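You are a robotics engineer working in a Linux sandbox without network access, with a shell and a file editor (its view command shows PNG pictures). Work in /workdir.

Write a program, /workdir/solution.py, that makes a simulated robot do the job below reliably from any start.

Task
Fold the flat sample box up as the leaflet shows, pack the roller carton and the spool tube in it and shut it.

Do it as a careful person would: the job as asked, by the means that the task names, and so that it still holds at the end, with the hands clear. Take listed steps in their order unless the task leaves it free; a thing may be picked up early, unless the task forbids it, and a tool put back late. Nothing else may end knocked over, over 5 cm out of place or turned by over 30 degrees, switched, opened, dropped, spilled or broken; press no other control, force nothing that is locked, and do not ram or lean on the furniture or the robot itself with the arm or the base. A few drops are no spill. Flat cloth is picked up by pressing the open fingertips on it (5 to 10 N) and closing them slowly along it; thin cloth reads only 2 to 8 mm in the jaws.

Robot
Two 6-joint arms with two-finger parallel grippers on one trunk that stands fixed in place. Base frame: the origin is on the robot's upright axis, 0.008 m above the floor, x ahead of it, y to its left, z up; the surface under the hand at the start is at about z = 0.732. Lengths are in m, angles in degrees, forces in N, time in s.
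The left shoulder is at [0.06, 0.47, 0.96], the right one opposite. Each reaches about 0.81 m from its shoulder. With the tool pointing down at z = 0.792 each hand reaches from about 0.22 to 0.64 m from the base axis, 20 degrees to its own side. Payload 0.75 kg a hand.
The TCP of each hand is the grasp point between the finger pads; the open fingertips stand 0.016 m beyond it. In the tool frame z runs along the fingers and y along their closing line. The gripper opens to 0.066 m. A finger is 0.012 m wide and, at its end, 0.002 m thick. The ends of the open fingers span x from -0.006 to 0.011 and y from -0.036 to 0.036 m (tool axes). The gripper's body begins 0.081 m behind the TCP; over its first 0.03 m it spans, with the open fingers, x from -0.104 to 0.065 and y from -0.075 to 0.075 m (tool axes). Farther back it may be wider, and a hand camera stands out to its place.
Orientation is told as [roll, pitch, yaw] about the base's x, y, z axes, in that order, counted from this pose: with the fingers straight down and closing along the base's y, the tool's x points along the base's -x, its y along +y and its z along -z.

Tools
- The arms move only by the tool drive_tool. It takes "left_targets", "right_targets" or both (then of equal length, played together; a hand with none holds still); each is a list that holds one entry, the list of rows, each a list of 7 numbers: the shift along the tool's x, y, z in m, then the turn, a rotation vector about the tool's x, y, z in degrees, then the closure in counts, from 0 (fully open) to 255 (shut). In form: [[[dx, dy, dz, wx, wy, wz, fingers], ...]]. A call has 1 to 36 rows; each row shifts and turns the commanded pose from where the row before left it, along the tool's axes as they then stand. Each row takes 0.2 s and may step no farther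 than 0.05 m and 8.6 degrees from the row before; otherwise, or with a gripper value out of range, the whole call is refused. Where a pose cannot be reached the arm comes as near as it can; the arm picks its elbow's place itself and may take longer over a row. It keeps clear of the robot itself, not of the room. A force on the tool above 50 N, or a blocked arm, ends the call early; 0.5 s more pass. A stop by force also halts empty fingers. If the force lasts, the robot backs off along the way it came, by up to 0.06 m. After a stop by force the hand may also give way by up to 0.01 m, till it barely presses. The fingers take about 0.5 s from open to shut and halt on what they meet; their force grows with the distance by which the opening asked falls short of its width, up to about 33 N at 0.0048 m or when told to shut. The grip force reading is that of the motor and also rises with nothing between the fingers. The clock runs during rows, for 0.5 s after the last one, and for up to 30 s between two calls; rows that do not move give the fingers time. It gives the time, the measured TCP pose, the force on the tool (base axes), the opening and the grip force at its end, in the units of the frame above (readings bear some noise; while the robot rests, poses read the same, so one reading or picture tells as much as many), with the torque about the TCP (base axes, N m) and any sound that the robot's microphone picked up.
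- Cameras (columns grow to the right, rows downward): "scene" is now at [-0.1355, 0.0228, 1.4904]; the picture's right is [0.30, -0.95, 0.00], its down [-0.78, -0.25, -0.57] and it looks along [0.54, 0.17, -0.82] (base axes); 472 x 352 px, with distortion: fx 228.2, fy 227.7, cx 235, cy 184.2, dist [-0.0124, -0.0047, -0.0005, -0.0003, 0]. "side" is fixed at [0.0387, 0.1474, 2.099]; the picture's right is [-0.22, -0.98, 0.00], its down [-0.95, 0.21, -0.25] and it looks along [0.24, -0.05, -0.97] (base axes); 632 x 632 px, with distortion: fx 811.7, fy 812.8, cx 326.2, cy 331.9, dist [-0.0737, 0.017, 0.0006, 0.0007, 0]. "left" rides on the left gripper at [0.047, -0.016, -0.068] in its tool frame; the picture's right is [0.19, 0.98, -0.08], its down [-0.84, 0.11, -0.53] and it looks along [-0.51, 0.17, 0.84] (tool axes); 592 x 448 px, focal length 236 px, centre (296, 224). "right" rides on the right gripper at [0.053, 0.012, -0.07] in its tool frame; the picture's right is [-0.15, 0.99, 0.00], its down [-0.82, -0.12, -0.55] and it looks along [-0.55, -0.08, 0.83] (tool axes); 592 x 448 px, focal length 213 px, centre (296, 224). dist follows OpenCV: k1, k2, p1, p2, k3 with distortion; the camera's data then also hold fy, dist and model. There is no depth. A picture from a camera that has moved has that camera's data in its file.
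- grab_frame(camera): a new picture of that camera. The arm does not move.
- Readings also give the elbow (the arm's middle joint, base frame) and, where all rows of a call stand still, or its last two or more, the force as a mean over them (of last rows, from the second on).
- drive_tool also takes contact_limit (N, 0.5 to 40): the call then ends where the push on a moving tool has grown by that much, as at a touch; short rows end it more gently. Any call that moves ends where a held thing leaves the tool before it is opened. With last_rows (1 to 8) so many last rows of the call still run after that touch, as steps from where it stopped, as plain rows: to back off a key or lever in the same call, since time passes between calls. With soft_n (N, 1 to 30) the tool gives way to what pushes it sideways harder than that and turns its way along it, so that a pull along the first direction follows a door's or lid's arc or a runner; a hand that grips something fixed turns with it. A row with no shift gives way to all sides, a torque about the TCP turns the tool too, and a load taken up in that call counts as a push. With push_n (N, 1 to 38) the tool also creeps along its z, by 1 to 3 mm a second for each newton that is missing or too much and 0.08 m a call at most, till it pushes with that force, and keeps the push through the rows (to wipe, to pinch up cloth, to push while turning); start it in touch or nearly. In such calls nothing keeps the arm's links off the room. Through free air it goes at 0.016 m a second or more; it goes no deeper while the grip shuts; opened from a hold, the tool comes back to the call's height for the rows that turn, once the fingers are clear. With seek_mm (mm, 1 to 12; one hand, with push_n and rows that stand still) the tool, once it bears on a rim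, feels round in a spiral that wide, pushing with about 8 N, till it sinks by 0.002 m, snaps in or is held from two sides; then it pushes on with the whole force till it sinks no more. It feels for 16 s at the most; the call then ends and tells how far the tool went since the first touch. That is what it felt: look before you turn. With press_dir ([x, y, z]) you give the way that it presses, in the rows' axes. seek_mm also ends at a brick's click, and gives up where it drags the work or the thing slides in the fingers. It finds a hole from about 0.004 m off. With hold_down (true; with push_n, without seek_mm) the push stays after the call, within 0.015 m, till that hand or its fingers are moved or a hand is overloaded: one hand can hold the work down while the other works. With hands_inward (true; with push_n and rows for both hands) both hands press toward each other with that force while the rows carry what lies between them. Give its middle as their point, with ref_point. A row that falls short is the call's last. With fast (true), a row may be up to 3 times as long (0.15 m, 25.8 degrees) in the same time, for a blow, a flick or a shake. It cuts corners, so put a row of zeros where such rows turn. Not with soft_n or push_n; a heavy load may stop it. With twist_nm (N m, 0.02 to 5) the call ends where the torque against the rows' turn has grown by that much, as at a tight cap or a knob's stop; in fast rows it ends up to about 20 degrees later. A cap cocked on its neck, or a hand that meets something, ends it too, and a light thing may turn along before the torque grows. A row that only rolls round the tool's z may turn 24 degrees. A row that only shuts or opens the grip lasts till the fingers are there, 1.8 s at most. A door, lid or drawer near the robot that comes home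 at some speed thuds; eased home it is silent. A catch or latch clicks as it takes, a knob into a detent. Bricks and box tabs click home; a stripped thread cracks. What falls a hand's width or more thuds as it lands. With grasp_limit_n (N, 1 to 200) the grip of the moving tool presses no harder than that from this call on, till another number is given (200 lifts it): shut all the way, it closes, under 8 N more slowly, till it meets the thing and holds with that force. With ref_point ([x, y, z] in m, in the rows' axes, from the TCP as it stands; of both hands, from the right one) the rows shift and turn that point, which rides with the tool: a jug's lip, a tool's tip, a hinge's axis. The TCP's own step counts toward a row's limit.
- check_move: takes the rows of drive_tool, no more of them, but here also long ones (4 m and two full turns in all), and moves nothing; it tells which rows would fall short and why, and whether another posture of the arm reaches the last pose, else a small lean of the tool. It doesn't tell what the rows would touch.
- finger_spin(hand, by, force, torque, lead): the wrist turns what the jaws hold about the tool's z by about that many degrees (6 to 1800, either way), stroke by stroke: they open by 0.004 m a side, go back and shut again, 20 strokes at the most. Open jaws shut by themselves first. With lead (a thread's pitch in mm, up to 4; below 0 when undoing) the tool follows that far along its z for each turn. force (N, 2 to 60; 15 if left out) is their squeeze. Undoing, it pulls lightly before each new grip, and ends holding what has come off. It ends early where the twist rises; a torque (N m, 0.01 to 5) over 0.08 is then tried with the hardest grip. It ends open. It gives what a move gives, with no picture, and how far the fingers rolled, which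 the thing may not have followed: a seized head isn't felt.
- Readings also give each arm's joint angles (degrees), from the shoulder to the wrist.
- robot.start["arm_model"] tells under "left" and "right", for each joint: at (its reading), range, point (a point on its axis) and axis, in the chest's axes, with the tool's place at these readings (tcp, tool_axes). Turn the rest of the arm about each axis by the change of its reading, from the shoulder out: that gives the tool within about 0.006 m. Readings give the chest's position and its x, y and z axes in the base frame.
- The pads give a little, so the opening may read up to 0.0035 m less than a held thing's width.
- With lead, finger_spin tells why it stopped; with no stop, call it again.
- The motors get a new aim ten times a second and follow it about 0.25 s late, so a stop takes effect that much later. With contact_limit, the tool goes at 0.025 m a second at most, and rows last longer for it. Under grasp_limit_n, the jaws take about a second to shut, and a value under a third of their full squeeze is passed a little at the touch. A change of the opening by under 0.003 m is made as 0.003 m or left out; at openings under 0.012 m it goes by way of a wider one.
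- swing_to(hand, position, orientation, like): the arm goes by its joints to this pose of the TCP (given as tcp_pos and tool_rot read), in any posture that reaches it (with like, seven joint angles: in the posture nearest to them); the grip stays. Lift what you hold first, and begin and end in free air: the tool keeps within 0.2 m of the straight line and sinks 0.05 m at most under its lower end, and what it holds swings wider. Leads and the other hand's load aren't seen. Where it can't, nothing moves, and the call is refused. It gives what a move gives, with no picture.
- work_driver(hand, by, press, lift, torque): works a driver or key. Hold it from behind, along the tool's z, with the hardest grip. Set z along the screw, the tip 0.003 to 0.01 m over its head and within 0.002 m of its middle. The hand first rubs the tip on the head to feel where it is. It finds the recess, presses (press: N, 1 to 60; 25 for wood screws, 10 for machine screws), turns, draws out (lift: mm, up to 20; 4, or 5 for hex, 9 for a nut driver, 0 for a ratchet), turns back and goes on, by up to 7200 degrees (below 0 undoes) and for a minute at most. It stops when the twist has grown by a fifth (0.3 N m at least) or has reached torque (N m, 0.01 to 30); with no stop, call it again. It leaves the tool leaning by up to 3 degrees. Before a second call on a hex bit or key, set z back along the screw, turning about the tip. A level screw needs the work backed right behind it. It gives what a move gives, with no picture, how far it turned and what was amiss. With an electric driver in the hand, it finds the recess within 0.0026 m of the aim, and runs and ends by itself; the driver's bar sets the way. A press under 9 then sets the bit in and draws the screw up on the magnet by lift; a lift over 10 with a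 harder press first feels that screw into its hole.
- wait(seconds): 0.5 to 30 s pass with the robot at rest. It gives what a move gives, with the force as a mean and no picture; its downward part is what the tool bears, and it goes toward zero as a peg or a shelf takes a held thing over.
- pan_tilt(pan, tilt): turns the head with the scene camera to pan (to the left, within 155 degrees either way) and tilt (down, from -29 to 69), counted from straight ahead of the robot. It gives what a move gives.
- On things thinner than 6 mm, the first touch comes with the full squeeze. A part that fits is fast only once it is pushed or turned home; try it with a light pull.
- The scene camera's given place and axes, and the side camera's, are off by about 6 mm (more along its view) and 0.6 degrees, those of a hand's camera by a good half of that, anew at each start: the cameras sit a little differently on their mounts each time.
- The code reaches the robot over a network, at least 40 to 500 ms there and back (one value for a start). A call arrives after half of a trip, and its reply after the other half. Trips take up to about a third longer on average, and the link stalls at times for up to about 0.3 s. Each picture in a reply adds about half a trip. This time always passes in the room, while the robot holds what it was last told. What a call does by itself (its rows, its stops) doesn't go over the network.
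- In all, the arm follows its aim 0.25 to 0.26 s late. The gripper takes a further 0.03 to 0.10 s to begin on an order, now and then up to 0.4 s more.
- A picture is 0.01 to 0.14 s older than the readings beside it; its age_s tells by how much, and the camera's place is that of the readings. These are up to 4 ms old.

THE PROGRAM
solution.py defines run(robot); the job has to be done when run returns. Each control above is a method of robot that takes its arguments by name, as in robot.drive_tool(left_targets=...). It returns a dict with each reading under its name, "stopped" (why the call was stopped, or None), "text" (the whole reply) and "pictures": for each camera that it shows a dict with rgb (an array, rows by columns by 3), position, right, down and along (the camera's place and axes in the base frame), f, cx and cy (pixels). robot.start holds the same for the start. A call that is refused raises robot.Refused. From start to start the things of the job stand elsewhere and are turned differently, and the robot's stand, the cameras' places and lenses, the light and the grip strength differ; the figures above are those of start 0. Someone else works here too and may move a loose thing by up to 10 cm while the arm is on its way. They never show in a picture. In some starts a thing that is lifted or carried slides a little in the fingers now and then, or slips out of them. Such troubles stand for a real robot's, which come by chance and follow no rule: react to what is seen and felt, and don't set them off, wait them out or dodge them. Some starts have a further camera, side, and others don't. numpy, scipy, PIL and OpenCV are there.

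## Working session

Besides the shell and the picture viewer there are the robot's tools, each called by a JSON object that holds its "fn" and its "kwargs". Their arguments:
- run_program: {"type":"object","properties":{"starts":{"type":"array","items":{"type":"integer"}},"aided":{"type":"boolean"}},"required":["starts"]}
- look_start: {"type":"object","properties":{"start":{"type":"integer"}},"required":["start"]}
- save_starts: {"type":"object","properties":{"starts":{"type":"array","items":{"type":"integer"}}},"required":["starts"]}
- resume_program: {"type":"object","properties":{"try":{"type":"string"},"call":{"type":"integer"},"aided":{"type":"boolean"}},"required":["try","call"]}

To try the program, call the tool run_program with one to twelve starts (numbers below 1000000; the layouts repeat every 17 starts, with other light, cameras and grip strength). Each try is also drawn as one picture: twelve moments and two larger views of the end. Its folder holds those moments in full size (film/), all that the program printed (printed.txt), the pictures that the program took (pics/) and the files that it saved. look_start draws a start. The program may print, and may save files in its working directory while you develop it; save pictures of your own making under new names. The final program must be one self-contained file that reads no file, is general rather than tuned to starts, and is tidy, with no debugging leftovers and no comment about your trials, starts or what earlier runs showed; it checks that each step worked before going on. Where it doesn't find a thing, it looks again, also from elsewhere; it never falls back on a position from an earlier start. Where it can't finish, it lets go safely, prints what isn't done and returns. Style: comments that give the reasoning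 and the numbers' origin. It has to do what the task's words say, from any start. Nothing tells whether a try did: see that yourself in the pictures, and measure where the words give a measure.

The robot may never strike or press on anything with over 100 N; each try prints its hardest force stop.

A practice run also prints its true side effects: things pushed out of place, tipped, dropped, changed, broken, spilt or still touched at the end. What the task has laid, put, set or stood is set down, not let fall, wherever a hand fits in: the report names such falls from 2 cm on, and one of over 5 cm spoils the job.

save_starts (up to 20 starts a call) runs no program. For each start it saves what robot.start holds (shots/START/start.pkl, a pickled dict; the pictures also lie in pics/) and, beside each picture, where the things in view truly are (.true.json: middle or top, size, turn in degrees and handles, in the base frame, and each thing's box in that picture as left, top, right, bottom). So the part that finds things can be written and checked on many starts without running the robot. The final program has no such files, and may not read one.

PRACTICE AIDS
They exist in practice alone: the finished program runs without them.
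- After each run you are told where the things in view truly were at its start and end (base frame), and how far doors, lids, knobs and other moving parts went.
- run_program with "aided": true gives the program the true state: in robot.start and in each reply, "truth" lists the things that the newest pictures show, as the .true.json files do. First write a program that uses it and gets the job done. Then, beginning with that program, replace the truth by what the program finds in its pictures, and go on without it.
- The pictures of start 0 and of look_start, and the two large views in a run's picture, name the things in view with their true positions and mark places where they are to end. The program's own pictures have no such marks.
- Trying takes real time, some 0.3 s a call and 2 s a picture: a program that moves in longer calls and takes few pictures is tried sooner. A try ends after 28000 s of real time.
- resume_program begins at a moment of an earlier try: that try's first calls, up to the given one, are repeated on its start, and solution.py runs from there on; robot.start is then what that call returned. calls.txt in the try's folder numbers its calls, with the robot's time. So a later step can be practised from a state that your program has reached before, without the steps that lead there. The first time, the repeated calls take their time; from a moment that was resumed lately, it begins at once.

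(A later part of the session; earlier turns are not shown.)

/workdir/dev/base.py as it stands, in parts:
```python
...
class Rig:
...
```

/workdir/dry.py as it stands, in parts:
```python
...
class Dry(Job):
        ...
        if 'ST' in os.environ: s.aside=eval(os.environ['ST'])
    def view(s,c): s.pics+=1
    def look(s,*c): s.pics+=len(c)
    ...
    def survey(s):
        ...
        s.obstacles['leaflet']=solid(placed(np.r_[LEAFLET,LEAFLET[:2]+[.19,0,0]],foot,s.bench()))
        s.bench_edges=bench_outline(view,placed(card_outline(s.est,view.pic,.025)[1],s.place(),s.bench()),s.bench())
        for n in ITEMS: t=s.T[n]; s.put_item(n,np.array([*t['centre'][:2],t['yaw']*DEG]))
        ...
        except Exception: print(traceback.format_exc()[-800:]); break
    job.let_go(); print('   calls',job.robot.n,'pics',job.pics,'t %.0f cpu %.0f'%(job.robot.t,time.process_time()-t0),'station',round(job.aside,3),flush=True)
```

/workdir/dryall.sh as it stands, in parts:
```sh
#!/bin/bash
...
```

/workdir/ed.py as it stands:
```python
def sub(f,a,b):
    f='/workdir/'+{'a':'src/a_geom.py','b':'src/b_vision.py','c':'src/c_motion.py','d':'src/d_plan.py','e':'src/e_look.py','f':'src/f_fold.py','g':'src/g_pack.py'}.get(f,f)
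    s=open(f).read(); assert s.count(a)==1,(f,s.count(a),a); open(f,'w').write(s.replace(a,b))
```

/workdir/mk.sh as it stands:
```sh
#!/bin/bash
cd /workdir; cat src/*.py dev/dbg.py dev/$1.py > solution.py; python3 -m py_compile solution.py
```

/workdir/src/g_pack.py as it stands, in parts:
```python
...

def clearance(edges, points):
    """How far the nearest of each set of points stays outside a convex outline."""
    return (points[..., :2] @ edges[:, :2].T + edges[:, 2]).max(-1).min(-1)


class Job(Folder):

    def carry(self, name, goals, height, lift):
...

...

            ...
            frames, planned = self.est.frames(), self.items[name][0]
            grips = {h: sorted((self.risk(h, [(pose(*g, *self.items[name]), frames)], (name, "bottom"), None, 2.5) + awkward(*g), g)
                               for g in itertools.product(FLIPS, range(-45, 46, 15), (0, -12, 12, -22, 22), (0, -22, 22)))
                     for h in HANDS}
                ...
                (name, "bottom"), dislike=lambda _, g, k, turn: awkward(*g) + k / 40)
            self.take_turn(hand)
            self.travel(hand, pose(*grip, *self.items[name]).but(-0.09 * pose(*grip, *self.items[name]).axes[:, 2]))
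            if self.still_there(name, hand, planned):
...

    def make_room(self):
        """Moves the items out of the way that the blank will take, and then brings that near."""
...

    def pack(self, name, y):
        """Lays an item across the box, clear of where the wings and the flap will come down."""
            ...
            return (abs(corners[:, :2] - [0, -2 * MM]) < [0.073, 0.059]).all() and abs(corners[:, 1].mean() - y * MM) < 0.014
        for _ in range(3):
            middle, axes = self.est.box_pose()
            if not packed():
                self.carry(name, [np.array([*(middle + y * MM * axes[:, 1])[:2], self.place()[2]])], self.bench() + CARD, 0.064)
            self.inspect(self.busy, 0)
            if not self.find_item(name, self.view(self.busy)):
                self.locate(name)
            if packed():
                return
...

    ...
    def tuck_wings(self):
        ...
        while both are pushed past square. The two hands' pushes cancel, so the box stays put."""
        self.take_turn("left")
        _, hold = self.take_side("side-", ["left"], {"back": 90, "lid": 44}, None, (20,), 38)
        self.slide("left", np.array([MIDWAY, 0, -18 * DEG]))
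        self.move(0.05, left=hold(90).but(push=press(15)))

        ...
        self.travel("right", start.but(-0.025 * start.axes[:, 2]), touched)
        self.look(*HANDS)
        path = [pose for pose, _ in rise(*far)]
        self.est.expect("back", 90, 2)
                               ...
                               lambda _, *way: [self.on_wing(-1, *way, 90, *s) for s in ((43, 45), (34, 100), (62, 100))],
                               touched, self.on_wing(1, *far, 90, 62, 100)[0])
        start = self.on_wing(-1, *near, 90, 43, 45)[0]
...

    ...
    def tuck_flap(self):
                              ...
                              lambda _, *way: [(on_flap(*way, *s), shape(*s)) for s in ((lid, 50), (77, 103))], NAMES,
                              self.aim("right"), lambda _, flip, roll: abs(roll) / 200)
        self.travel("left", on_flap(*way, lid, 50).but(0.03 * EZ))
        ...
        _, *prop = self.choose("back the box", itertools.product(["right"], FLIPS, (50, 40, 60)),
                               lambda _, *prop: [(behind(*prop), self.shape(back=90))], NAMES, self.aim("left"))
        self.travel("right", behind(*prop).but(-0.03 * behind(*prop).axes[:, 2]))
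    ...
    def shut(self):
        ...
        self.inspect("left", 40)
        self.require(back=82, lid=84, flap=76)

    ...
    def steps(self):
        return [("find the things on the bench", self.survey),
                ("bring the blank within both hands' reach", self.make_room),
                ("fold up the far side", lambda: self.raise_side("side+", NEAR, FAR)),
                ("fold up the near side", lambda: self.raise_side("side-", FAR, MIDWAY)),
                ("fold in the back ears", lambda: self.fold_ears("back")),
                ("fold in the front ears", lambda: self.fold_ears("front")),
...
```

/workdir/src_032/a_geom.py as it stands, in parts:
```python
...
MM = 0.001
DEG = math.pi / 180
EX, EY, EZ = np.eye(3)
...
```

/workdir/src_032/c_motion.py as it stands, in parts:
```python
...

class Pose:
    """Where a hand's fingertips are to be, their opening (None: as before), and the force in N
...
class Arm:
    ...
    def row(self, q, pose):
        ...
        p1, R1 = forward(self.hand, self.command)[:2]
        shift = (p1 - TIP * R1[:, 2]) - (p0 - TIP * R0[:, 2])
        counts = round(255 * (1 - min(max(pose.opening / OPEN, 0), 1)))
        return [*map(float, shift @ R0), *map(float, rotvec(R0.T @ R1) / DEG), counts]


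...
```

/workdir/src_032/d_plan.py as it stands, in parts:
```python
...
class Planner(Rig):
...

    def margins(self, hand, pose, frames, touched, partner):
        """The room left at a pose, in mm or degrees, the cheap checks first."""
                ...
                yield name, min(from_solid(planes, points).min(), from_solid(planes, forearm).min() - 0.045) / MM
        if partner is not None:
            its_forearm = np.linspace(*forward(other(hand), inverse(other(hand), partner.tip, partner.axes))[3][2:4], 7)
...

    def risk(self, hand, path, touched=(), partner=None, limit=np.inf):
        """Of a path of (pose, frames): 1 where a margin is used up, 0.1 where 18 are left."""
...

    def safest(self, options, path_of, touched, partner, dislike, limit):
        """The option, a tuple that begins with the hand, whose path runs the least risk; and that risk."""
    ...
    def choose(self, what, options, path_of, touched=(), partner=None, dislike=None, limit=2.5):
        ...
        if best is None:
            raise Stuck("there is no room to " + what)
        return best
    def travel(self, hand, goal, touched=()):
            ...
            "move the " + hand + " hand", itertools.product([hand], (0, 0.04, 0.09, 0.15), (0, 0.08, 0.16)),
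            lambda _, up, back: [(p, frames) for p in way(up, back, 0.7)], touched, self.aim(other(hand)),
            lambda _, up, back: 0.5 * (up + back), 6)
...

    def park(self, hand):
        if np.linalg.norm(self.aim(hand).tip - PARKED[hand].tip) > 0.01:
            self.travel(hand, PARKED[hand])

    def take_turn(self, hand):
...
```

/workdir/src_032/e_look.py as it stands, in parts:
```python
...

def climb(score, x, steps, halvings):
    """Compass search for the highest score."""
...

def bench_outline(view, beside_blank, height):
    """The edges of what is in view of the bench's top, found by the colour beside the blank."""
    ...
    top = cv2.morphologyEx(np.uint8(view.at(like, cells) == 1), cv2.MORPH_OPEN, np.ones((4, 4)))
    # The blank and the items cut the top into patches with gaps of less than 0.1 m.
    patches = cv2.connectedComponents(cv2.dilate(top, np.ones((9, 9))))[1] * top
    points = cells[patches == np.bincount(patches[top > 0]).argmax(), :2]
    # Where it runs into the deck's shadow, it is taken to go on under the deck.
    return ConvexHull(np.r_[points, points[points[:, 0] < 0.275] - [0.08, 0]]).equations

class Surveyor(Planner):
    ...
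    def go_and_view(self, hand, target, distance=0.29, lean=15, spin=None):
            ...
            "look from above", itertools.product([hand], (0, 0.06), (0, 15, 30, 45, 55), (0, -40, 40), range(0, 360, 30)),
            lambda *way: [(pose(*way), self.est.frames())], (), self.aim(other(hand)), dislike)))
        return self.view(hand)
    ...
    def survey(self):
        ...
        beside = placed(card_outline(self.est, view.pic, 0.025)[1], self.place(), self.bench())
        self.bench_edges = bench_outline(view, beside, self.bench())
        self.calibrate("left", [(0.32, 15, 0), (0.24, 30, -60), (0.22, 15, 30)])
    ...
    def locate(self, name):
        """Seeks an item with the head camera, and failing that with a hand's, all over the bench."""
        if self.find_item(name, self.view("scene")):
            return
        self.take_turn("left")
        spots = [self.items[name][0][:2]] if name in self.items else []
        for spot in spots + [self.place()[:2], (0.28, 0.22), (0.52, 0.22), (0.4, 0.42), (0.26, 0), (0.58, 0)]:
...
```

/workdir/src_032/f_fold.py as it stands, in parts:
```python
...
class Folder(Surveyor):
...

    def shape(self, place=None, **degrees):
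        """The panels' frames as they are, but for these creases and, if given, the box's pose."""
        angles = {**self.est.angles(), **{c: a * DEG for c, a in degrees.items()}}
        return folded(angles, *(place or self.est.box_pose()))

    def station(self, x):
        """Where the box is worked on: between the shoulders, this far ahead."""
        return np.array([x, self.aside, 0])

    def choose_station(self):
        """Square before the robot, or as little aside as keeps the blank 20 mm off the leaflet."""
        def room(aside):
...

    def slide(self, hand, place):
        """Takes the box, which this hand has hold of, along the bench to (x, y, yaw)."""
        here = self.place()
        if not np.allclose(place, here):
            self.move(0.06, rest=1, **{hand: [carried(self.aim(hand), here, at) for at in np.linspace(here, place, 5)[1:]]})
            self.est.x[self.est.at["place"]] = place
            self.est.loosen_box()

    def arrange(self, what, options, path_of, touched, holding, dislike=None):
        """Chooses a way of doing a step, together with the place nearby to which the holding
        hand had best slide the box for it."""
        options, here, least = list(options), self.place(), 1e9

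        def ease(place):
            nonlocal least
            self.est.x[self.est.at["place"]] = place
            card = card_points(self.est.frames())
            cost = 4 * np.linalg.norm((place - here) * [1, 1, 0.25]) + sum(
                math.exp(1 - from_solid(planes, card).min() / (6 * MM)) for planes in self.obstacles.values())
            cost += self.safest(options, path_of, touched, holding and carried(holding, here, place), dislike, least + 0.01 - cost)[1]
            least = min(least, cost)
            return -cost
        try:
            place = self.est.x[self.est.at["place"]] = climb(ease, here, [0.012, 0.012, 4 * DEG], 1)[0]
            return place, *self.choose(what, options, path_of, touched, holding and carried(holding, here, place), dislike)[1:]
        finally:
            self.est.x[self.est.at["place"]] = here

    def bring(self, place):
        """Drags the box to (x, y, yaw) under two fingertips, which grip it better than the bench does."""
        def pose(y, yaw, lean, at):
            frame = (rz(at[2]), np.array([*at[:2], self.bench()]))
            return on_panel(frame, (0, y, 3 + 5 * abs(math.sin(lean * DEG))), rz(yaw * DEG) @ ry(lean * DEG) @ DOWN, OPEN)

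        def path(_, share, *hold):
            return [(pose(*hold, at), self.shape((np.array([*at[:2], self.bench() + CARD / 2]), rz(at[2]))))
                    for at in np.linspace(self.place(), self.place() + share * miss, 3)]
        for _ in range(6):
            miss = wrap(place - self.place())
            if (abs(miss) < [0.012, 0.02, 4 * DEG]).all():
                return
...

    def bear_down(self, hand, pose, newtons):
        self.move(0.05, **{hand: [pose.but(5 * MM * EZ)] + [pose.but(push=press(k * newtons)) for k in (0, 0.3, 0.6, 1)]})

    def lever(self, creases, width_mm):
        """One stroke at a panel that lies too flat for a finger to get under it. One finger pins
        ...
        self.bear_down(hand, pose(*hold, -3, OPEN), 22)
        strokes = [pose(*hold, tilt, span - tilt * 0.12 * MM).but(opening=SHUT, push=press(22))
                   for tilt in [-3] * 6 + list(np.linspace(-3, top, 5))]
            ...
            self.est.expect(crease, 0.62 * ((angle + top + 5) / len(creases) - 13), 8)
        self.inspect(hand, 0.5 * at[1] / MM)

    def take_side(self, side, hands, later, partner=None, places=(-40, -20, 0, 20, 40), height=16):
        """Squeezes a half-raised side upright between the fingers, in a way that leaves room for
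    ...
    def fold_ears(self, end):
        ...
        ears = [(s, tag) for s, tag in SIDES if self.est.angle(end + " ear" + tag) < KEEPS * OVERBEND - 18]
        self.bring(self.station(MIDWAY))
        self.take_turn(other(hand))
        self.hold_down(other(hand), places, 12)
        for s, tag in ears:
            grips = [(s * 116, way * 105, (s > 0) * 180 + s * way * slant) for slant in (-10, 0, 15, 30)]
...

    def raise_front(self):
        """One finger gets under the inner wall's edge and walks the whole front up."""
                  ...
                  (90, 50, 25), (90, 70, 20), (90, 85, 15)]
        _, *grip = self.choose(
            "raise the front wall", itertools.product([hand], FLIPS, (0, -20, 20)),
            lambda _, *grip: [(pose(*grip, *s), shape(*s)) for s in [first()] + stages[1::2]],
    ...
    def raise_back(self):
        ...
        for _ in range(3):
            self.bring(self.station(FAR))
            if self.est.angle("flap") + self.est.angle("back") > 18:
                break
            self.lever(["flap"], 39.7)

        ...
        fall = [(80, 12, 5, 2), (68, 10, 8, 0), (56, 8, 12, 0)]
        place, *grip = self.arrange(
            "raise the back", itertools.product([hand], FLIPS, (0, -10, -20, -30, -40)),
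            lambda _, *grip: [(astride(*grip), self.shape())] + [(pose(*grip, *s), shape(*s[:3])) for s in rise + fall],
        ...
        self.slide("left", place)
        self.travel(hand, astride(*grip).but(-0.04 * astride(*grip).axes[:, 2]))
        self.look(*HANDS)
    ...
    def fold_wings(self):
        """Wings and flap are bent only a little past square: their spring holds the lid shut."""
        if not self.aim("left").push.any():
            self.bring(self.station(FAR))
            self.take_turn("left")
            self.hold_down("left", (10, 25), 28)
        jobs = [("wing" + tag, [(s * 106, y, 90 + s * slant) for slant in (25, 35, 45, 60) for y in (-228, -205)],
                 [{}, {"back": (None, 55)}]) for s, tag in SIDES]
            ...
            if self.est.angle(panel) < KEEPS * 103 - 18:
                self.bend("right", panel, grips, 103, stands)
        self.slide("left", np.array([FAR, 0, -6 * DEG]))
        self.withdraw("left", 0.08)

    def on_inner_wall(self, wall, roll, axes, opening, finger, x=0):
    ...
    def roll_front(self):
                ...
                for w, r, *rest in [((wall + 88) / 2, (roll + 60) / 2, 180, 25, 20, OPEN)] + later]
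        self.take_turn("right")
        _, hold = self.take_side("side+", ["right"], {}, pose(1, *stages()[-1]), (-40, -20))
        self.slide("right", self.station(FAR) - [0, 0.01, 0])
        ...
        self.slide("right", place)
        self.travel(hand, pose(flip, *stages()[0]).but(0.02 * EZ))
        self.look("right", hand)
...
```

View /workdir/v/a.png

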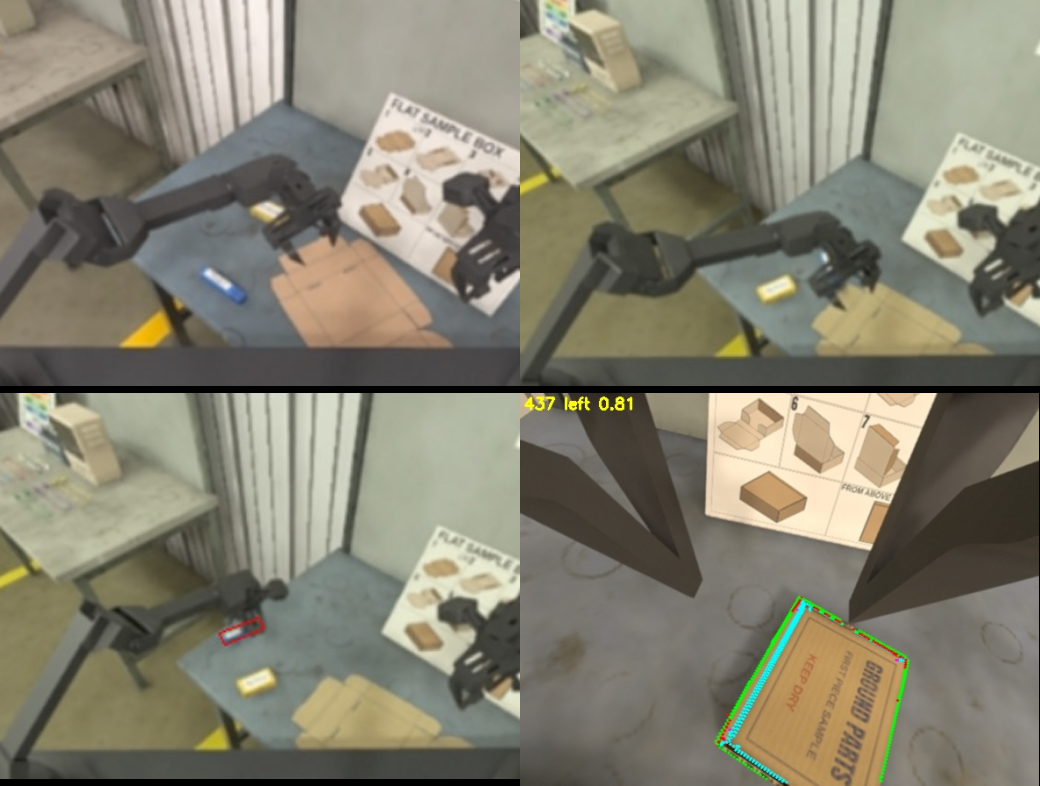

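```bash
cd /workdir && python3 - <<'P'
from ed import sub
import re
def between(f,a,b,new):
    p={'d':'src/d_plan.py','e':'src/e_look.py','f':'src/f_fold.py','g':'src/g_pack.py','c':'src/c_motion.py','b':'src/b_vision.py'}[f]; s=open(p).read(); i=s.index(a); j=s.index(b,i); open(p,'w').write(s[:i]+new+s[j:])
open('ed.py','a').write('''def between(f,a,b,new):
    p='/workdir/'+{'d':'src/d_plan.py','e':'src/e_look.py','f':'src/f_fold.py','g':'src/g_pack.py','c':'src/c_motion.py','b':'src/b_vision.py'}[f]; s=open(p).read(); assert s.count(a)==1,a; i=s.index(a); j=s.index(b,i); open(p,'w').write(s[:i]+new+s[j:])
''')
# rows are clipped
sub('c','''        shift = (p1 - TIP * R1[:, 2]) - (p0 - TIP * R0[:, 2])
        counts = round(255 * (1 - min(max(pose.opening / OPEN, 0), 1)))
        return [*map(float, shift @ R0), *map(float, rotvec(R0.T @ R1) / DEG), counts]
''','''        shift, turn = (p1 - TIP * R1[:, 2]) - (p0 - TIP * R0[:, 2]), rotvec(R0.T @ R1)
        # What a row cannot hold is left to the next one.
        excess = max(np.linalg.norm(shift) / 0.049, np.linalg.norm(turn) / (8.5 * DEG))
        if excess > 1:
            shift, turn = shift / excess, turn / excess
            self.command = inverse(self.hand, p0 + shift + TIP * R0 @ (rot(turn)[:, 2] - EZ), R0 @ rot(turn))
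        counts = round(255 * (1 - min(max(pose.opening / OPEN, 0), 1)))
        return [*map(float, shift @ R0), *map(float, turn / DEG), counts]
''')
sub('c','''class Pose:''','''class Cramped(Stuck):
    """A move for which there is no room."""


class Pose:''')
# partners
s=open('src/d_plan.py').read()
s=s.replace('partner=None','partners=()').replace('touched, partner)','touched, partners)').replace('touched, partner,','touched, partners,').replace('if partner is not None:','for partner in partners:')
s=s.replace('touched, self.aim(other(hand)),','touched, [self.aim(other(hand))],').replace('raise Stuck("there is no room','raise Cramped("there is no room')
open('src/d_plan.py','w').write(s)
sub('e','(), self.aim(other(hand)), dislike)','(), [self.aim(other(hand))], dislike)')
sub('g','touched, self.on_wing(1, *far, 90, 62, 100)[0])','touched, self.on_wing(1, *far, 90, 62, 100)[:1])')
sub('g','self.aim("right"), lambda _, flip, roll','[self.aim("right")], lambda _, flip, roll')
sub('g','NAMES, self.aim("left"))','NAMES, [self.aim("left")])')
sub('g','(name, "bottom"), None, 2.5)','(name, "bottom"), (), 2.5)')
sub('g','range(-45, 46, 15), (0, -12','(0, -15, 15, -30, 30, -37, 37, -45, 45), (0, -12')
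sub('g','lid=84, flap=76','lid=84, flap=55')
sub('d','''    def park(self, hand):
        if''','''    def park(self, hand):
        if self.aim(hand).push.any():
            self.withdraw(hand, 0.07)
        if''')
sub('e','''        if self.find_item(name, self.view("scene")):
            return
        self.take_turn("left")
''','''        self.park(self.busy)
        self.take_turn("left")
        if self.find_item(name, self.view("scene")):
            return
''')
between('f','    def shape(self, place=None','    def station(','''    def shape(self, place=None, **degrees):
        """The panels' frames as they are, but for these creases and, if given, the box's place."""
        angles = {**self.est.angles(), **{c: a * DEG for c, a in degrees.items()}}
        x, y, yaw = self.place() if place is None else place
        return folded(angles, np.array([x, y, self.bench() + CARD / 2]), rz(yaw))

    def raised_sides(self):
        """Those that are steep enough for a finger to get under them."""
        return [side for side in ("side+", "side-") if self.est.angle(side) > 27]

''')
between('f','    def slide(self, hand, place):','    def bear_down(','''    def slide(self, hand, place):
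        """Takes the box, which this hand has by a side, to (x, y, yaw). That side is lifted a
        little, as the soft arm would trail far behind if it pressed the card on the bench."""
        here, pose = self.place(), self.aim(hand).but()
        if not np.allclose(place, here):
            way = [carried(pose, here, at).but(2 * MM * EZ) for at in np.linspace(here, place, 5)]
            self.move(0.06, rest=1, **{hand: way + [carried(pose, here, place)]})
            self.est.x[self.est.at["place"]] = place
            self.est.loosen_box()

    def bring(self, place, slack=1.0):
        """Fetches the box to (x, y, yaw) by a side, unless it is about there."""
        for _ in range(3):
            if (abs(wrap(place - self.place())) < slack * np.array([0.008, 0.011, 3 * DEG])).all():
                return
            for hand in HANDS:
                if self.aim(hand).push.any():
                    self.withdraw(hand, 0.07)
            angles = {side: self.est.angle(side) for side in self.raised_sides()}
            hand, _, goal = self.take_side(angles, HANDS, place)
            self.slide(hand, goal)
            self.withdraw(hand, opening=0.04)
            for side, angle in angles.items():
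                self.est.expect(side, angle, 3)
            self.inspect(hand)

    def best_place(self, x, options, path_of, touched, dislike=None, holding=(), trouble=0.0):
        """Where, near the station x, a step has the most room. The box may stay where it is if
        that adds less risk than the trouble of moving it."""
        here, least = self.place(), 1e9

        def ease(place, start=self.station(x)):
            nonlocal least
            self.est.x[self.est.at["place"]] = place
            card = card_points(self.est.frames())
            cost = 3 * np.linalg.norm((place - start) * [1, 1, 0.25]) + sum(
                math.exp(-from_solid(planes, card).min() / (6 * MM)) for planes in self.obstacles.values())
            cost += self.safest(options, path_of, touched, [carried(p, here, place) for p in holding], dislike,
                                least + trouble + 0.01 - cost)[1]
            least = min(least, cost)
            return -cost
        place, best = climb(ease, self.station(x), [0.012, 0.012, 4 * DEG], 1)
        return here if ease(here, here) > best - trouble else place

    def arrange(self, what, x, options, path_of, touched, dislike=None):
        """Chooses a way of doing a step, after moving the box if that is worth it."""
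        options = list(options)
        if self.raised_sides() and self.safest(options, path_of, touched, (), dislike, 0.5)[0] is None:
            self.bring(self.best_place(x, options, path_of, touched, dislike, trouble=0.4))
        return self.choose(what, options, path_of, touched, (), dislike)

''')
between('f','    def lever(self, creases, width_mm):','        self.take_turn(hand)\n        self.travel(hand, pose(*hold, -3','''    def lever(self, x, width_mm, *choices):
        """One stroke at a panel that lies too flat for a finger to get under it. One finger pins
        the panel next to it, the other squeezes its cut edge, and the hand tilts inward, so no
        net force shoves the light blank. Each choice names the creases between the fingers."""
        inset = 60 - width_mm

        def slope(creases):
            return sum(map(self.est.angle, creases))

        def span(creases):
            return (inset + width_mm * math.cos(slope(creases) * DEG) - 2) * MM

        def pose(creases, flip, along, lean, tilt, width, height=0):
            parent, at, out, _ = PANELS[creases[0]]
            hinge = np.cross(out, EZ)
            axes = rot(tilt * DEG * hinge) @ rot(lean * DEG * out) @ aimed(-EZ, flip * out)
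            height += 1.5 + 5 * abs(math.sin(lean * DEG))
            return on_panel(self.est.frames()[parent], at / MM - inset * out + along * hinge + height * EZ,
                            axes, width, -flip)

        def path(_, top, creases, *hold):
            return [(pose(creases, *hold, tilt, OPEN if tilt < 0 else span(creases)),
                     self.shape(**{c: (slope(creases) + max(tilt, 0)) / len(creases) for c in creases}))
                    for tilt in (-3, top / 2, top)]

        def dislike(hand, top, creases, flip, along, lean):
            return ((46 - top) / 30 + abs(along) / 500 + abs(lean) / (40 if slope(creases) < 8 else 200)
                    + 0.2 * (hand != self.busy))
        hand, top, *hold = self.arrange(
            "lever up the " + choices[0][-1], x,
            itertools.product(HANDS, (46, 40, 32), choices, FLIPS, (-50, -25, 0, 25, 50), (0, -10, 10, -20, 20)),
            path, ("bottom", PANELS[choices[0][0]][0], *sum(choices, ())), dislike)
        creases = hold[0]
        angle = slope(creases)
''')
sub('f','pose(*hold, tilt, span - tilt * 0.12 * MM)','pose(*hold, tilt, span(creases) - tilt * 0.12 * MM)')
sub('f','self.inspect(hand, 0.5 * at[1] / MM)','self.inspect(hand, 0.5 * PANELS[creases[0]][1][1] / MM)')
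between('f','    def take_side(','    def raise_front(','''    def take_side(self, sides, hands, goal, bend=90, partners=(), places=(-40, -20, 0, 20, 40), height=16, **later):
        """Squeezes a half-raised side upright between the fingers, in a way that leaves room to
        bend it on, to slide the box to the goal, and for the later crease angles there. Gives
        the hand, its pose for any angle of the side, and how far it can take the box."""
        def pose(side, flip, along, lean, angle, opening=SHUT, place=None):
            _, at, out, _ = PANELS[side]
            return on_panel(self.shape(place, **{side: angle})[side], at / MM + height * out + along * EY,
                            rz(lean * DEG) @ aimed(-out, flip * EZ), opening)

        def astride(side, *hold):
            outward = 0.024 * math.cos(self.est.angle(side) * DEG)
            return pose(side, *hold, 90, 0.024 + 1.8 * outward).but(
                self.est.box_pose()[1] @ PANELS[side][2] * outward - 0.6 * outward * EZ)

        def path(_, share, side, *hold):
            stops = [(here, 90), (here, bend), (here + share * miss / 2, 90)]
            return ([(astride(side, *hold), self.shape())]
                    + [(pose(side, *hold, angle, CARD, at), self.shape(at, **{side: angle})) for at, angle in stops]
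                    + [(pose(side, *hold, 90, CARD, here + share * miss), self.shape(here + share * miss, **{side: 90}, **later))])

        def dislike(hand, share, side, flip, along, lean):
            return 1.5 * (1 - share) + abs(along) / 300 + abs(lean) / 300 + 0.2 * (hand != self.busy)
        here, miss = self.place(), wrap(goal - self.place())
        hand, share, *hold = self.choose(
            "take a side", itertools.product(hands, (1, 0.6, 0.3), sides, FLIPS, places, (0, -10, 10, -20, 20, -30, 30, -45, 45)),
            path, ("bottom", *sides), partners, dislike)
        self.take_turn(hand)
        self.travel(hand, astride(*hold).but((71 - height) * MM * EZ))
        self.look(hand)
        self.move(0.05, **{hand: astride(*hold)})
        self.move(0.025, rest=3, **{hand: pose(*hold, 90)})
        self.est.expect(hold[0], 88, 6)
        if not 0.8 * MM < self.est.opening[hand] < 10 * MM:
            raise Stuck("the fingers have missed a side")
        return hand, functools.partial(pose, *hold), here + share * miss

    def raise_side(self, to_do):
        """Levers up a side, whichever has more room, until it can be pinched and overbent. The
        first is done where the blank lies; from then on it is a handle to move the blank by."""
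        for _ in range(8):
            low = [side for side in ("side+", "side-") if self.est.angle(side) < 62]
            if len(low) < to_do:
                return
            side = max(low, key=self.est.angle)
            x, next_x = (NEAR, FAR) if side == "side+" else (FAR, NEAR)
            if side not in self.raised_sides():
                self.lever(x, 48.2, *[(s,) for s in low if s == side or self.est.angle(side) < 8])
                continue
            hand, pose, goal = self.take_side([side], HANDS, self.station(next_x if len(low) > 1 else MIDWAY), OVERBEND)
            self.move(0.05, **{hand: [pose(110), pose(OVERBEND)]})
            self.call("wait", seconds=7)
            self.move(0.05, **{hand: [pose(110), pose(90)]})
            self.slide(hand, goal)
            self.est.expect(side, KEEPS * OVERBEND, 8)
            self.withdraw(hand, opening=0.045)
            self.inspect(hand)
        raise Stuck("a side does not stay up")

    def hold_down(self, hand, places, newtons, work):
        """Stands both open fingertips on the flat card, at one of these places along its middle,
        clear of the path on which the other hand is to work."""
        def pose(y, yaw, lean):
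            return on_panel(self.est.frames()["bottom"], (0, y, 1.5 + 5 * abs(math.sin(lean * DEG))),
                            rz(yaw * DEG) @ ry(lean * DEG) @ DOWN, 0.04)
        flat = [n for n in NAMES if all(frames[n][0][2, 2] > 0.98 for _, frames in work)]
        work = [work[0], work[len(work) // 2], work[-1]]
        _, *hold = self.choose(
            "hold the box down", itertools.product([hand], places, range(0, 360, 15), (0, -15, 15, -25, 25, -35, 35)),
            lambda _, *hold: [(pose(*hold), frames) for _, frames in work], flat, [p for p, _ in work],
            lambda _, y, yaw, lean: abs(lean) / 300 + places.index(y) / 10)
        down = pose(*hold)
        self.take_turn(hand)
        self.travel(hand, down.but(-0.06 * down.axes[:, 2]))
        self.look(hand)
        self.bear_down(hand, pose(*hold), newtons)

    def bend(self, hand, panel, grips, degrees, stands, x, *holding):
        """Pinches a free panel by its faces and turns it about its crease. Each grip is a point
        of the flat blank (mm) and the heading in which the fingers come to it. To gain room,
        the hand may also move a crease below: a stand gives its first and last angle."""
        def shape(stand, share):
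            spans = {**stand, panel: (None, degrees)}
            return self.shape(**{c: b + (1 - share) * ((a or self.est.angle(c)) - b) for c, (a, b) in spans.items()})

        def pose(flip, grip, frames, opening=SHUT):
            return on_panel(frames[panel], (*grip[:2], 0), aimed(rz(grip[2] * DEG) @ EX, flip * EZ), opening)

        def astride(flip, grip, stand, back):
            axes = pose(flip, grip, shape(stand, 0)).axes
            return Pose(pose(flip, grip, self.shape()).tip - back * axes[:, 2], axes, 0.03)

        def path(_, flip, grip, stand):
            shapes = [shape(stand, share) for share in np.linspace(0, 1, 6)]
            return [(astride(flip, grip, stand, 0.04), self.shape())] + [(pose(flip, grip, s, CARD), s) for s in shapes]

        def dislike(_, flip, grip, stand):
            return 0.08 * stands.index(stand)
        options, holder = list(itertools.product([hand], FLIPS, grips, stands)), other(hand)
        way = self.arrange("bend the " + panel, x, options, path, (panel,), dislike)
        if self.aim(holder).push.any():
            if self.safest(options, path, (panel,), [self.aim(holder)], dislike, self.risk(hand, path(*way), (panel,)) + 0.7)[0] is None:
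                self.withdraw(holder, 0.07)
        if not self.aim(holder).push.any():
            self.hold_down(holder, *holding, path(*way))
        _, *hold, stand = self.choose("bend the " + panel, options, path, (panel,), [self.aim(holder)], dislike)
        self.travel(hand, astride(*hold, stand, 0.04))
        self.look(hand)
        self.move(0.05, **{hand: astride(*hold, stand, 0)})
        self.pinch(hand, pose(*hold, shape(stand, 0)))
        self.move(0.06, **{hand: [pose(*hold, shape(stand, share)) for share in np.linspace(0, 1, 13)[1:]]})
        self.est.expect(panel, KEEPS * degrees, 8)
        self.call("wait", seconds=6)
        eased = {c: (b, a or self.est.angle(c)) for c, (a, b) in stand.items()}
        eased[panel] = (degrees, KEEPS * degrees + 3)
        self.move(0.06, **{hand: [pose(*hold, self.shape(**{c: a + k * (b - a) for c, (a, b) in eased.items()}))
                                  for k in np.linspace(0.2, 1, 5)]})
        self.withdraw(hand, opening=0.024)
        self.inspect(hand, 0.6 * PANELS[panel][1][1] / MM)
        self.require(**{panel: KEEPS * degrees - 18})

    def fold_ears(self, end):
        hand, way, places = ("left", 1, (-190, -220)) if end == "front" else ("right", -1, (150, 140))
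        self.bring(self.station(MIDWAY), 3)
        for s, tag in SIDES:
            grips = [(s * 116, way * 105, (s > 0) * 180 + s * way * slant) for slant in (-10, 0, 15, 30)]
            stands = [{}, {"side" + tag: (85, 85)}, {"side" + tag: (95, 88)}]
            if self.est.angle(end + " ear" + tag) < KEEPS * OVERBEND - 18:
                self.bend(hand, end + " ear" + tag, grips, OVERBEND, stands, MIDWAY, places, 12)
        self.withdraw(other(hand))

''')
sub('f','''        self.bring(self.station(MIDWAY))
        for _ in range(3):
            if self.est.angle("front") + self.rolled() < 14:
                self.lever(["top", "inner"], 53)''','''        for _ in range(3):
            if self.est.angle("front") + self.rolled() < 14:
                self.lever(MIDWAY, 53, ("top", "inner"))''')
between('f','''        _, *grip = self.choose(
            "raise the front wall"''','        self.look(*HANDS)\n        self.move(0.03, **{hand: [pose(*grip, *first())','''
        def work(_, *grip):
            return [(pose(*grip, *s), shape(*s)) for s in [first()] + stages[1::2]]
        _, *grip = self.arrange(
            "raise the front wall", MIDWAY, itertools.product([hand], FLIPS, (0, -20, 20)), work,
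            ("bottom", "front", "top", "inner", "front ear+", "front ear-"), lambda _, flip, heading: abs(heading) / 100)
        self.hold_down("right", (-25, -35, -45), 25, work(hand, *grip))
        outward = self.est.box_pose()[1][:, 1]
        self.travel(hand, pose(*grip, *first()).but(0.025 * outward + 0.02 * EZ))
''')
sub('f','''            self.bring(self.station(FAR))
            if self.est.angle("flap") + self.est.angle("back") > 18:
                break
            self.lever(["flap"], 39.7)''','''            if self.est.angle("flap") + self.est.angle("back") < 18:
                self.lever(FAR, 39.7, ("flap",))''')
between('f','''        place, *grip = self.arrange(
            "raise the back"''','        self.travel(hand, astride(*grip).but(-0.04','''        _, *grip = self.arrange(
            "raise the back", FAR, itertools.product([hand], FLIPS, (0, -10, -20, -30, -40)),
            lambda _, *grip: [(astride(*grip), self.shape())] + [(pose(*grip, *s), shape(*s[:3])) for s in rise + fall],
            ("lid", "flap"), lambda _, flip, slant: abs(slant) / 200)
        self.hold_down("left", (-10, 10), 28, [(pose(*grip, *s), shape(*s[:3])) for s in rise])
''')
between('f','''        if not self.aim("left").push.any():
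            self.bring''','        jobs = [("wing"','')
sub('f','''103, stands)
        self.slide("left", np.array([FAR, 0, -6 * DEG]))
        self.withdraw("left", 0.08)
''','''103, stands, FAR, (10, 25), 28)
        self.withdraw("left", 0.08)
        self.bring(np.array([FAR, 0, -5 * DEG]), 2.5)
''')
between('f','''        self.take_turn("right")
        _, hold = self.take_side("side+"''','        self.travel(hand, pose(flip, *stages()[0])','''
        def work(_, flip):
            return [(pose(flip, *s), self.shape(front=s[0], top=s[1] / 2, inner=s[1] / 2)) for s in stages()[::2]]
        options = list(itertools.product([hand], FLIPS))
        touched = ("bottom", "front", "top", "inner", "front ear+", "front ear-", "side-")
        _, hold, _ = self.take_side(["side+"], ["right"], self.best_place(FAR, options, work, touched), 90,
                                    [pose(1, *stages()[-1])], (-40, -20))
        self.slide("right", self.best_place(FAR, options, work, touched, holding=[self.aim("right")]))
        self.move(0.05, right=hold(89).but(push=press(14)))
        _, flip = self.choose("roll the front wall", options, work, touched, [self.aim("right")])
''')
sub('f','''            self.bring(self.station(MIDWAY))
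            self.roll_front()''','''            self.bring(self.station(MIDWAY), 4)
            self.roll_front()''')
between('g','''        self.take_turn("left")
        _, hold = self.take_side("side-"''','        self.move(0.05, left=hold(90)','''        goal = np.array([MIDWAY, 0, -18 * DEG])
        _, hold, _ = self.take_side(["side-"], ["left"], goal, places=(20,), height=38, back=90, lid=44)
        self.slide("left", goal)
''')
between('g','    def make_room(self):','    def pack(self','''    def set_aside(self, name, zone):
        """Puts an item on a free spot of the bench, outside this outline and in easy reach."""
        edge, place = rim(item_corners(name)[[0, 2, 6, 4]], 6, 0)[0], self.items[name][0]
        spots = np.mgrid[0.26:0.7:0.02, -0.1:0.6:0.02, 0:math.pi:30 * DEG].reshape(3, -1).T
        points = np.array([placed(edge, spot, self.bench()) for spot in spots])
        second, = set(ITEMS) - {name}
        reach = np.linalg.norm(spots[:, :2] - SHOULDER["left"][:2], axis=1)
        room = np.min([clearance(zone, points), clearance(placed(item_corners(second), *self.items[second]), points),
                       -self.off_bench(points).max(1), points[..., 0].min(1) - 0.2, reach - 0.2,
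                       [from_solid(self.obstacles["leaflet"], p).min() - 0.04 for p in points]], 0)
        cost = 10 * np.maximum(0.05 - room, 0) + np.linalg.norm(spots[:, :2] - place[:2], axis=1) + 1.5 * np.maximum(reach - 0.55, 0)
        order = np.argsort(cost)
        self.carry(name, spots[np.r_[order[:16], order[16:256:8]]], self.bench(), 0.032)
        self.locate(name)

    def make_room(self):
        """Moves the items out of the way that the blank will take."""
        self.choose_station()
        # The hand that raises the front needs 50 mm of clear bench before the inner wall's edge.
        needed = np.r_[EDGE_POINT, brick((-40, 40), (225,), (0,))]
        zone = np.vstack([placed(EDGE_POINT, self.place(), 0)] + [placed(needed, self.station(x), 0) for x in (NEAR, FAR)])
        for name in ITEMS:
            if clearance(zone, placed(rim(item_corners(name)[[0, 2, 6, 4]], 6, 0)[0], *self.items[name])) < 0.015:
                self.set_aside(name, zone)

    def first_side(self):
        self.calibrate("right", [(0.32, 15, 0), (0.24, 30, 60)])
        for hand, s in (("right", 1), ("left", -1)):
            self.calibrate(hand, [(0.2, 30, 90 * s), (0.21, 45, -30 * s), (0.21, 15, 150 * s)])
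        self.raise_side(2)

    def second_side(self):
        """The blank now lies where the rest is done, so the arms' errors are taken there too."""
        for hand in (self.busy, other(self.busy)):
            s = 1 if hand == "right" else -1
            self.calibrate(hand, [(0.2, 0, -30 * s), (0.2, 15, 90 * s)])
        self.raise_side(1)

''')
sub('g','''def clearance(edges, points):
    """How far the nearest of each set of points stays outside a convex outline."""
''','''def clearance(zone, points):
    """How far the nearest of each set of points stays outside the hull of the zone's points."""
    edges = ConvexHull(zone[:, :2]).equations
''')
sub('g','''                self.carry(name, [np.array([*(middle + y * MM * axes[:, 1])[:2], self.place()[2]])], self.bench() + CARD, 0.064)
''','''                try:
                    self.carry(name, [np.array([*(middle + y * MM * axes[:, 1])[:2], self.place()[2]])], self.bench() + CARD, 0.064)
                except Cramped:
                    self.set_aside(name, card_points(self.est.frames()))
''')
sub('g','''                ("bring the blank within both hands' reach", self.make_room),
                ("fold up the far side", lambda: self.raise_side("side+", NEAR, FAR)),
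                ("fold up the near side", lambda: self.raise_side("side-", FAR, MIDWAY)),
''','''                ("clear the room that the blank needs", self.make_room),
                ("fold up the first side", self.first_side),
                ("fold up the second side", self.second_side),
''')
for f in ('dry.py','dev/dbg.py'):
    s=open(f).read().replace('partner=None','partner=()'); open(f,'w').write(s)
sub('dry.py',"    def view(s,c)","""    def slide(s,hand,place):
        if V: print('  ',s.k,'slide',hand,(place/[MM,MM,DEG]).round())
        s.slides+=' %d'%s.k; Job.slide(s,hand,place)
    slides=''
    def view(s,c)""")
sub('dry.py',"round(job.aside,3)","round(job.aside,3),job.slides")
P
python3 dry.py 5 -v | cut -c1-130
```

```text
START 5
   1  carry the spool tube left (1, 0, 0, 0) 0 3.142 | 0s
   2  lever up the side+ right 46 ('side-',) 1 0 0 | 0s
   2  lever up the side- right 46 ('side-',) 1 0 0 | 0s
   2  take a side right 0.3 side- -1 20 -10 | 1s
   2 slide right [324. -98. -43.]
   3  lever up the side+ right 46 ('side+',) -1 0 0 | 0s
   3  lever up the side+ right 46 ('side+',) -1 0 0 | 0s
   3  take a side right 1 side+ 1 -40 -10 | 0s
   3 slide right [355.  40.   0.]
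   4  bend the back ear+ right 1 (116, -105, 180) {'side+': (95, 88)} | reach=14 0s
   4  hold the box down left 150 75 0 | 0s
   4  bend the back ear+ right 1 (116, -105, 180) {'side+': (95, 88)} | reach=14 0s
   4  bend the back ear- right 1 (-116, -105, 15) {'side-': (95, 88)} | 0s
   4  bend the back ear- right 1 (-116, -105, 0) {'side-': (95, 88)} | 0s
   5  bend the front ear+ left -1 (116, 105, 195) {} | 0s
   5  hold the box down right -190 120 0 | 0s
   5  bend the front ear+ left -1 (116, 105, 195) {} | 0s
   5  bend the front ear- left -1 (-116, 105, -15) {'side-': (95, 88)} | 0s
   5  bend the front ear- left -1 (-116, 105, 0) {'side-': (95, 88)} | 0s
   6  lever up the inner left 46 ('top', 'inner') -1 0 0 | 0s
   6  raise the front wall left 1 0 | 0s
   6  hold the box down right -45 315 25 | other hand=9 1s
   7  take a side right 1 side+ -1 -20 -30 | other hand=12 card=3 0s
   7 slide right [385.  40.   0.]
   7  roll the front wall left -1 | wrist=-2 deck=5 0s
   7  move the left hand left 0 0 | wrist=-2 0s
   7  press the front wall left 1 0 | 0s
   8  lever up the flap right 46 ('flap',) 1 0 0 | 0s
   8  take a side right 1 side- -1 0 10 | 0s
   8 slide right [373.  28.   0.]
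   8  raise the back right 1 -20 | wrist=1 bench=15 0s
   8  hold the box down left -10 90 35 | 0s
   9  take a side left 1 side+ 1 0 10 | 0s
   9 slide left [325.  88.  -8.]
   9  bend the wing+ right 1 (106, -228, 125) {} | 0s
   9  hold the box down left 10 90 0 | 0s
   9  bend the wing+ right 1 (106, -228, 125) {} | 0s
   9  take a side left 1 side+ 1 0 0 | 0s
   9 slide left [373.  88.   0.]
   9  bend the wing- right -1 (-106, -228, 65) {} | wrist=2 card=15 0s
   9  hold the box down left 10 75 0 | 0s
   9  bend the wing- right -1 (-106, -228, 65) {} | wrist=2 card=15 0s
   9  move the right hand right 0.09 0 | wrist=2 0s
   9  bend the flap right 1 (0.0, -280, 90) {'back': (None, 12)} | 0s
   9  bend the flap right 1 (0.0, -280, 90) {'back': (None, 12)} | 0s
   9  take a side left 1 side- 1 0 0 | 0s
   9 slide left [385.  -0.  -5.]
   10  carry the roller carton right (1, -37, 0, -22) 0 0 | reach=9 card=1 0s
   11  carry the spool tube left (-1, 15, 0, 0) 0 3.142 | roller carton=10 card=14 0s
   12  take a side left 1 side- 1 20 -45 | card=9 0s
   12 slide left [355.   0. -18.]
   12  raise the lid right 1 45 | leaflet=11 0s
   12  move the right hand right 0.09 0.08 | leaflet=2 0s
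   12  reach the near wing left -1 5 | deck=14 0s
   12  tuck the flap in left 1 -15 | other hand=15 0s
   12  back the box right 1 50 | 0s
   calls 278 pics 130 t 965 cpu 26 station 0.04  2 3 7 8 9 9 9 12
```

```bash
cd /workdir && python3 - <<'P'
from ed import sub
sub('f','''            cost = 3 * np.linalg.norm((place - start) * [1, 1, 0.25]) + sum(
                math.exp(-from_solid(planes, card).min() / (6 * MM)) for planes in self.obstacles.values())
''','''            gaps = [from_solid(planes, card).min() for planes in self.obstacles.values()]
            gaps.append(0.035 - self.off_bench(card[CARD_PANEL == 0]).max())
            cost = 3 * np.linalg.norm((place - start) * [1, 1, 0.25]) + np.exp(-np.array(gaps) / (6 * MM)).sum()
''')
P
./dryall.sh; grep -h calls v/d1.txt v/d2.txt | awk '{$1=$2=$3=$4=$5=$6=$7=$8=$9=""; printf "%s |", $0}' | tr -s ' '; ./mk.sh full
```

```text
0:   9  bend the wing+ right 1 (106, -228, 115) {} | leaflet=-3 0s
0:   9  bend the wing+ right 1 (106, -228, 115) {} | leaflet=-3 0s
0:   9  move the right hand right 0.04 0 | leaflet=-3 0s
2:   11  carry the spool tube left (-1, 15, -22, 0) 0 0 | roller carton=-1 0s
4:   9  bend the wing- right -1 (-106, -228, 55) {} | deck=-0 0s
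4:   9  bend the wing- right -1 (-106, -228, 55) {} | deck=-0 0s
5:   7  roll the front wall left -1 | wrist=-2 0s
5:   7  move the left hand left 0 0 | wrist=-2 0s
16:   7  roll the front wall left -1 | wrist=-0 0s
 0.0 2 3 7 12 | 0.0 2 3 7 9 9 12 | 0.0 2 3 3 7 9 12 | 0.0 2 3 7 9 12 | 0.0 2 3 7 9 12 | 0.04 2 3 7 8 9 9 9 12 | 0.0 2 3 7 9 9 12 | 0.0 2 3 7 9 12 | 0.0 2 3 6 6 7 7 9 12 | 0.0 2 3 7 9 12 | 0.0 2 3 7 9 12 | 0.0 2 3 7 9 9 12 | 0.0 2 3 7 9 12 | 0.0 2 3 7 9 9 12 | 0.0 2 3 6 7 12 | 0.0 2 3 3 7 9 12 | 0.0 2 3 7 12 |
```

```bash
cd /workdir && python3 - <<'P'
from ed import *
sub('e','def bench_outline(view, beside_blank, height):','def bench_outline(view, blank, beside_blank, height):')
sub('e','''    # The blank and the items cut the top into patches with gaps of less than 0.1 m.
''','''    top[clearance(blank, cells[:, :, None]) < 0] = 1
    # The items and the arms cut the top into patches with gaps of less than 0.1 m.
''')
sub('e','points[points[:, 0] < 0.275] - [0.08, 0]','points[abs(points[:, 0] - 0.25) < 0.025] - [0.08, 0]')
sub('e','bench_outline(view, beside, self.bench())','bench_outline(view, placed(EDGE_POINT, self.place(), 0), beside, self.bench())')
s=open('src/g_pack.py').read(); i=s.index('def clearance'); j=s.index('class Job'); c=s[i:j]; open('src/g_pack.py','w').write(s[:i]+s[j:])
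sub('e','def climb(',c+'def climb(')
sub('dry.py','bench_outline(view,placed(','bench_outline(view,placed(EDGE_POINT,s.place(),0),placed(')
P
python3 dry.py 0 8 16 | cut -c1-130; ./mk.sh full
```

```text
START 0
   calls 261 pics 123 t 918 cpu 36 station 0.0  2 3 7 9 9 12
START 8
   calls 269 pics 126 t 952 cpu 24 station 0.0  2 3 7 9 12
START 16
   calls 269 pics 126 t 936 cpu 35 station 0.0  2 3 7 9 12
```

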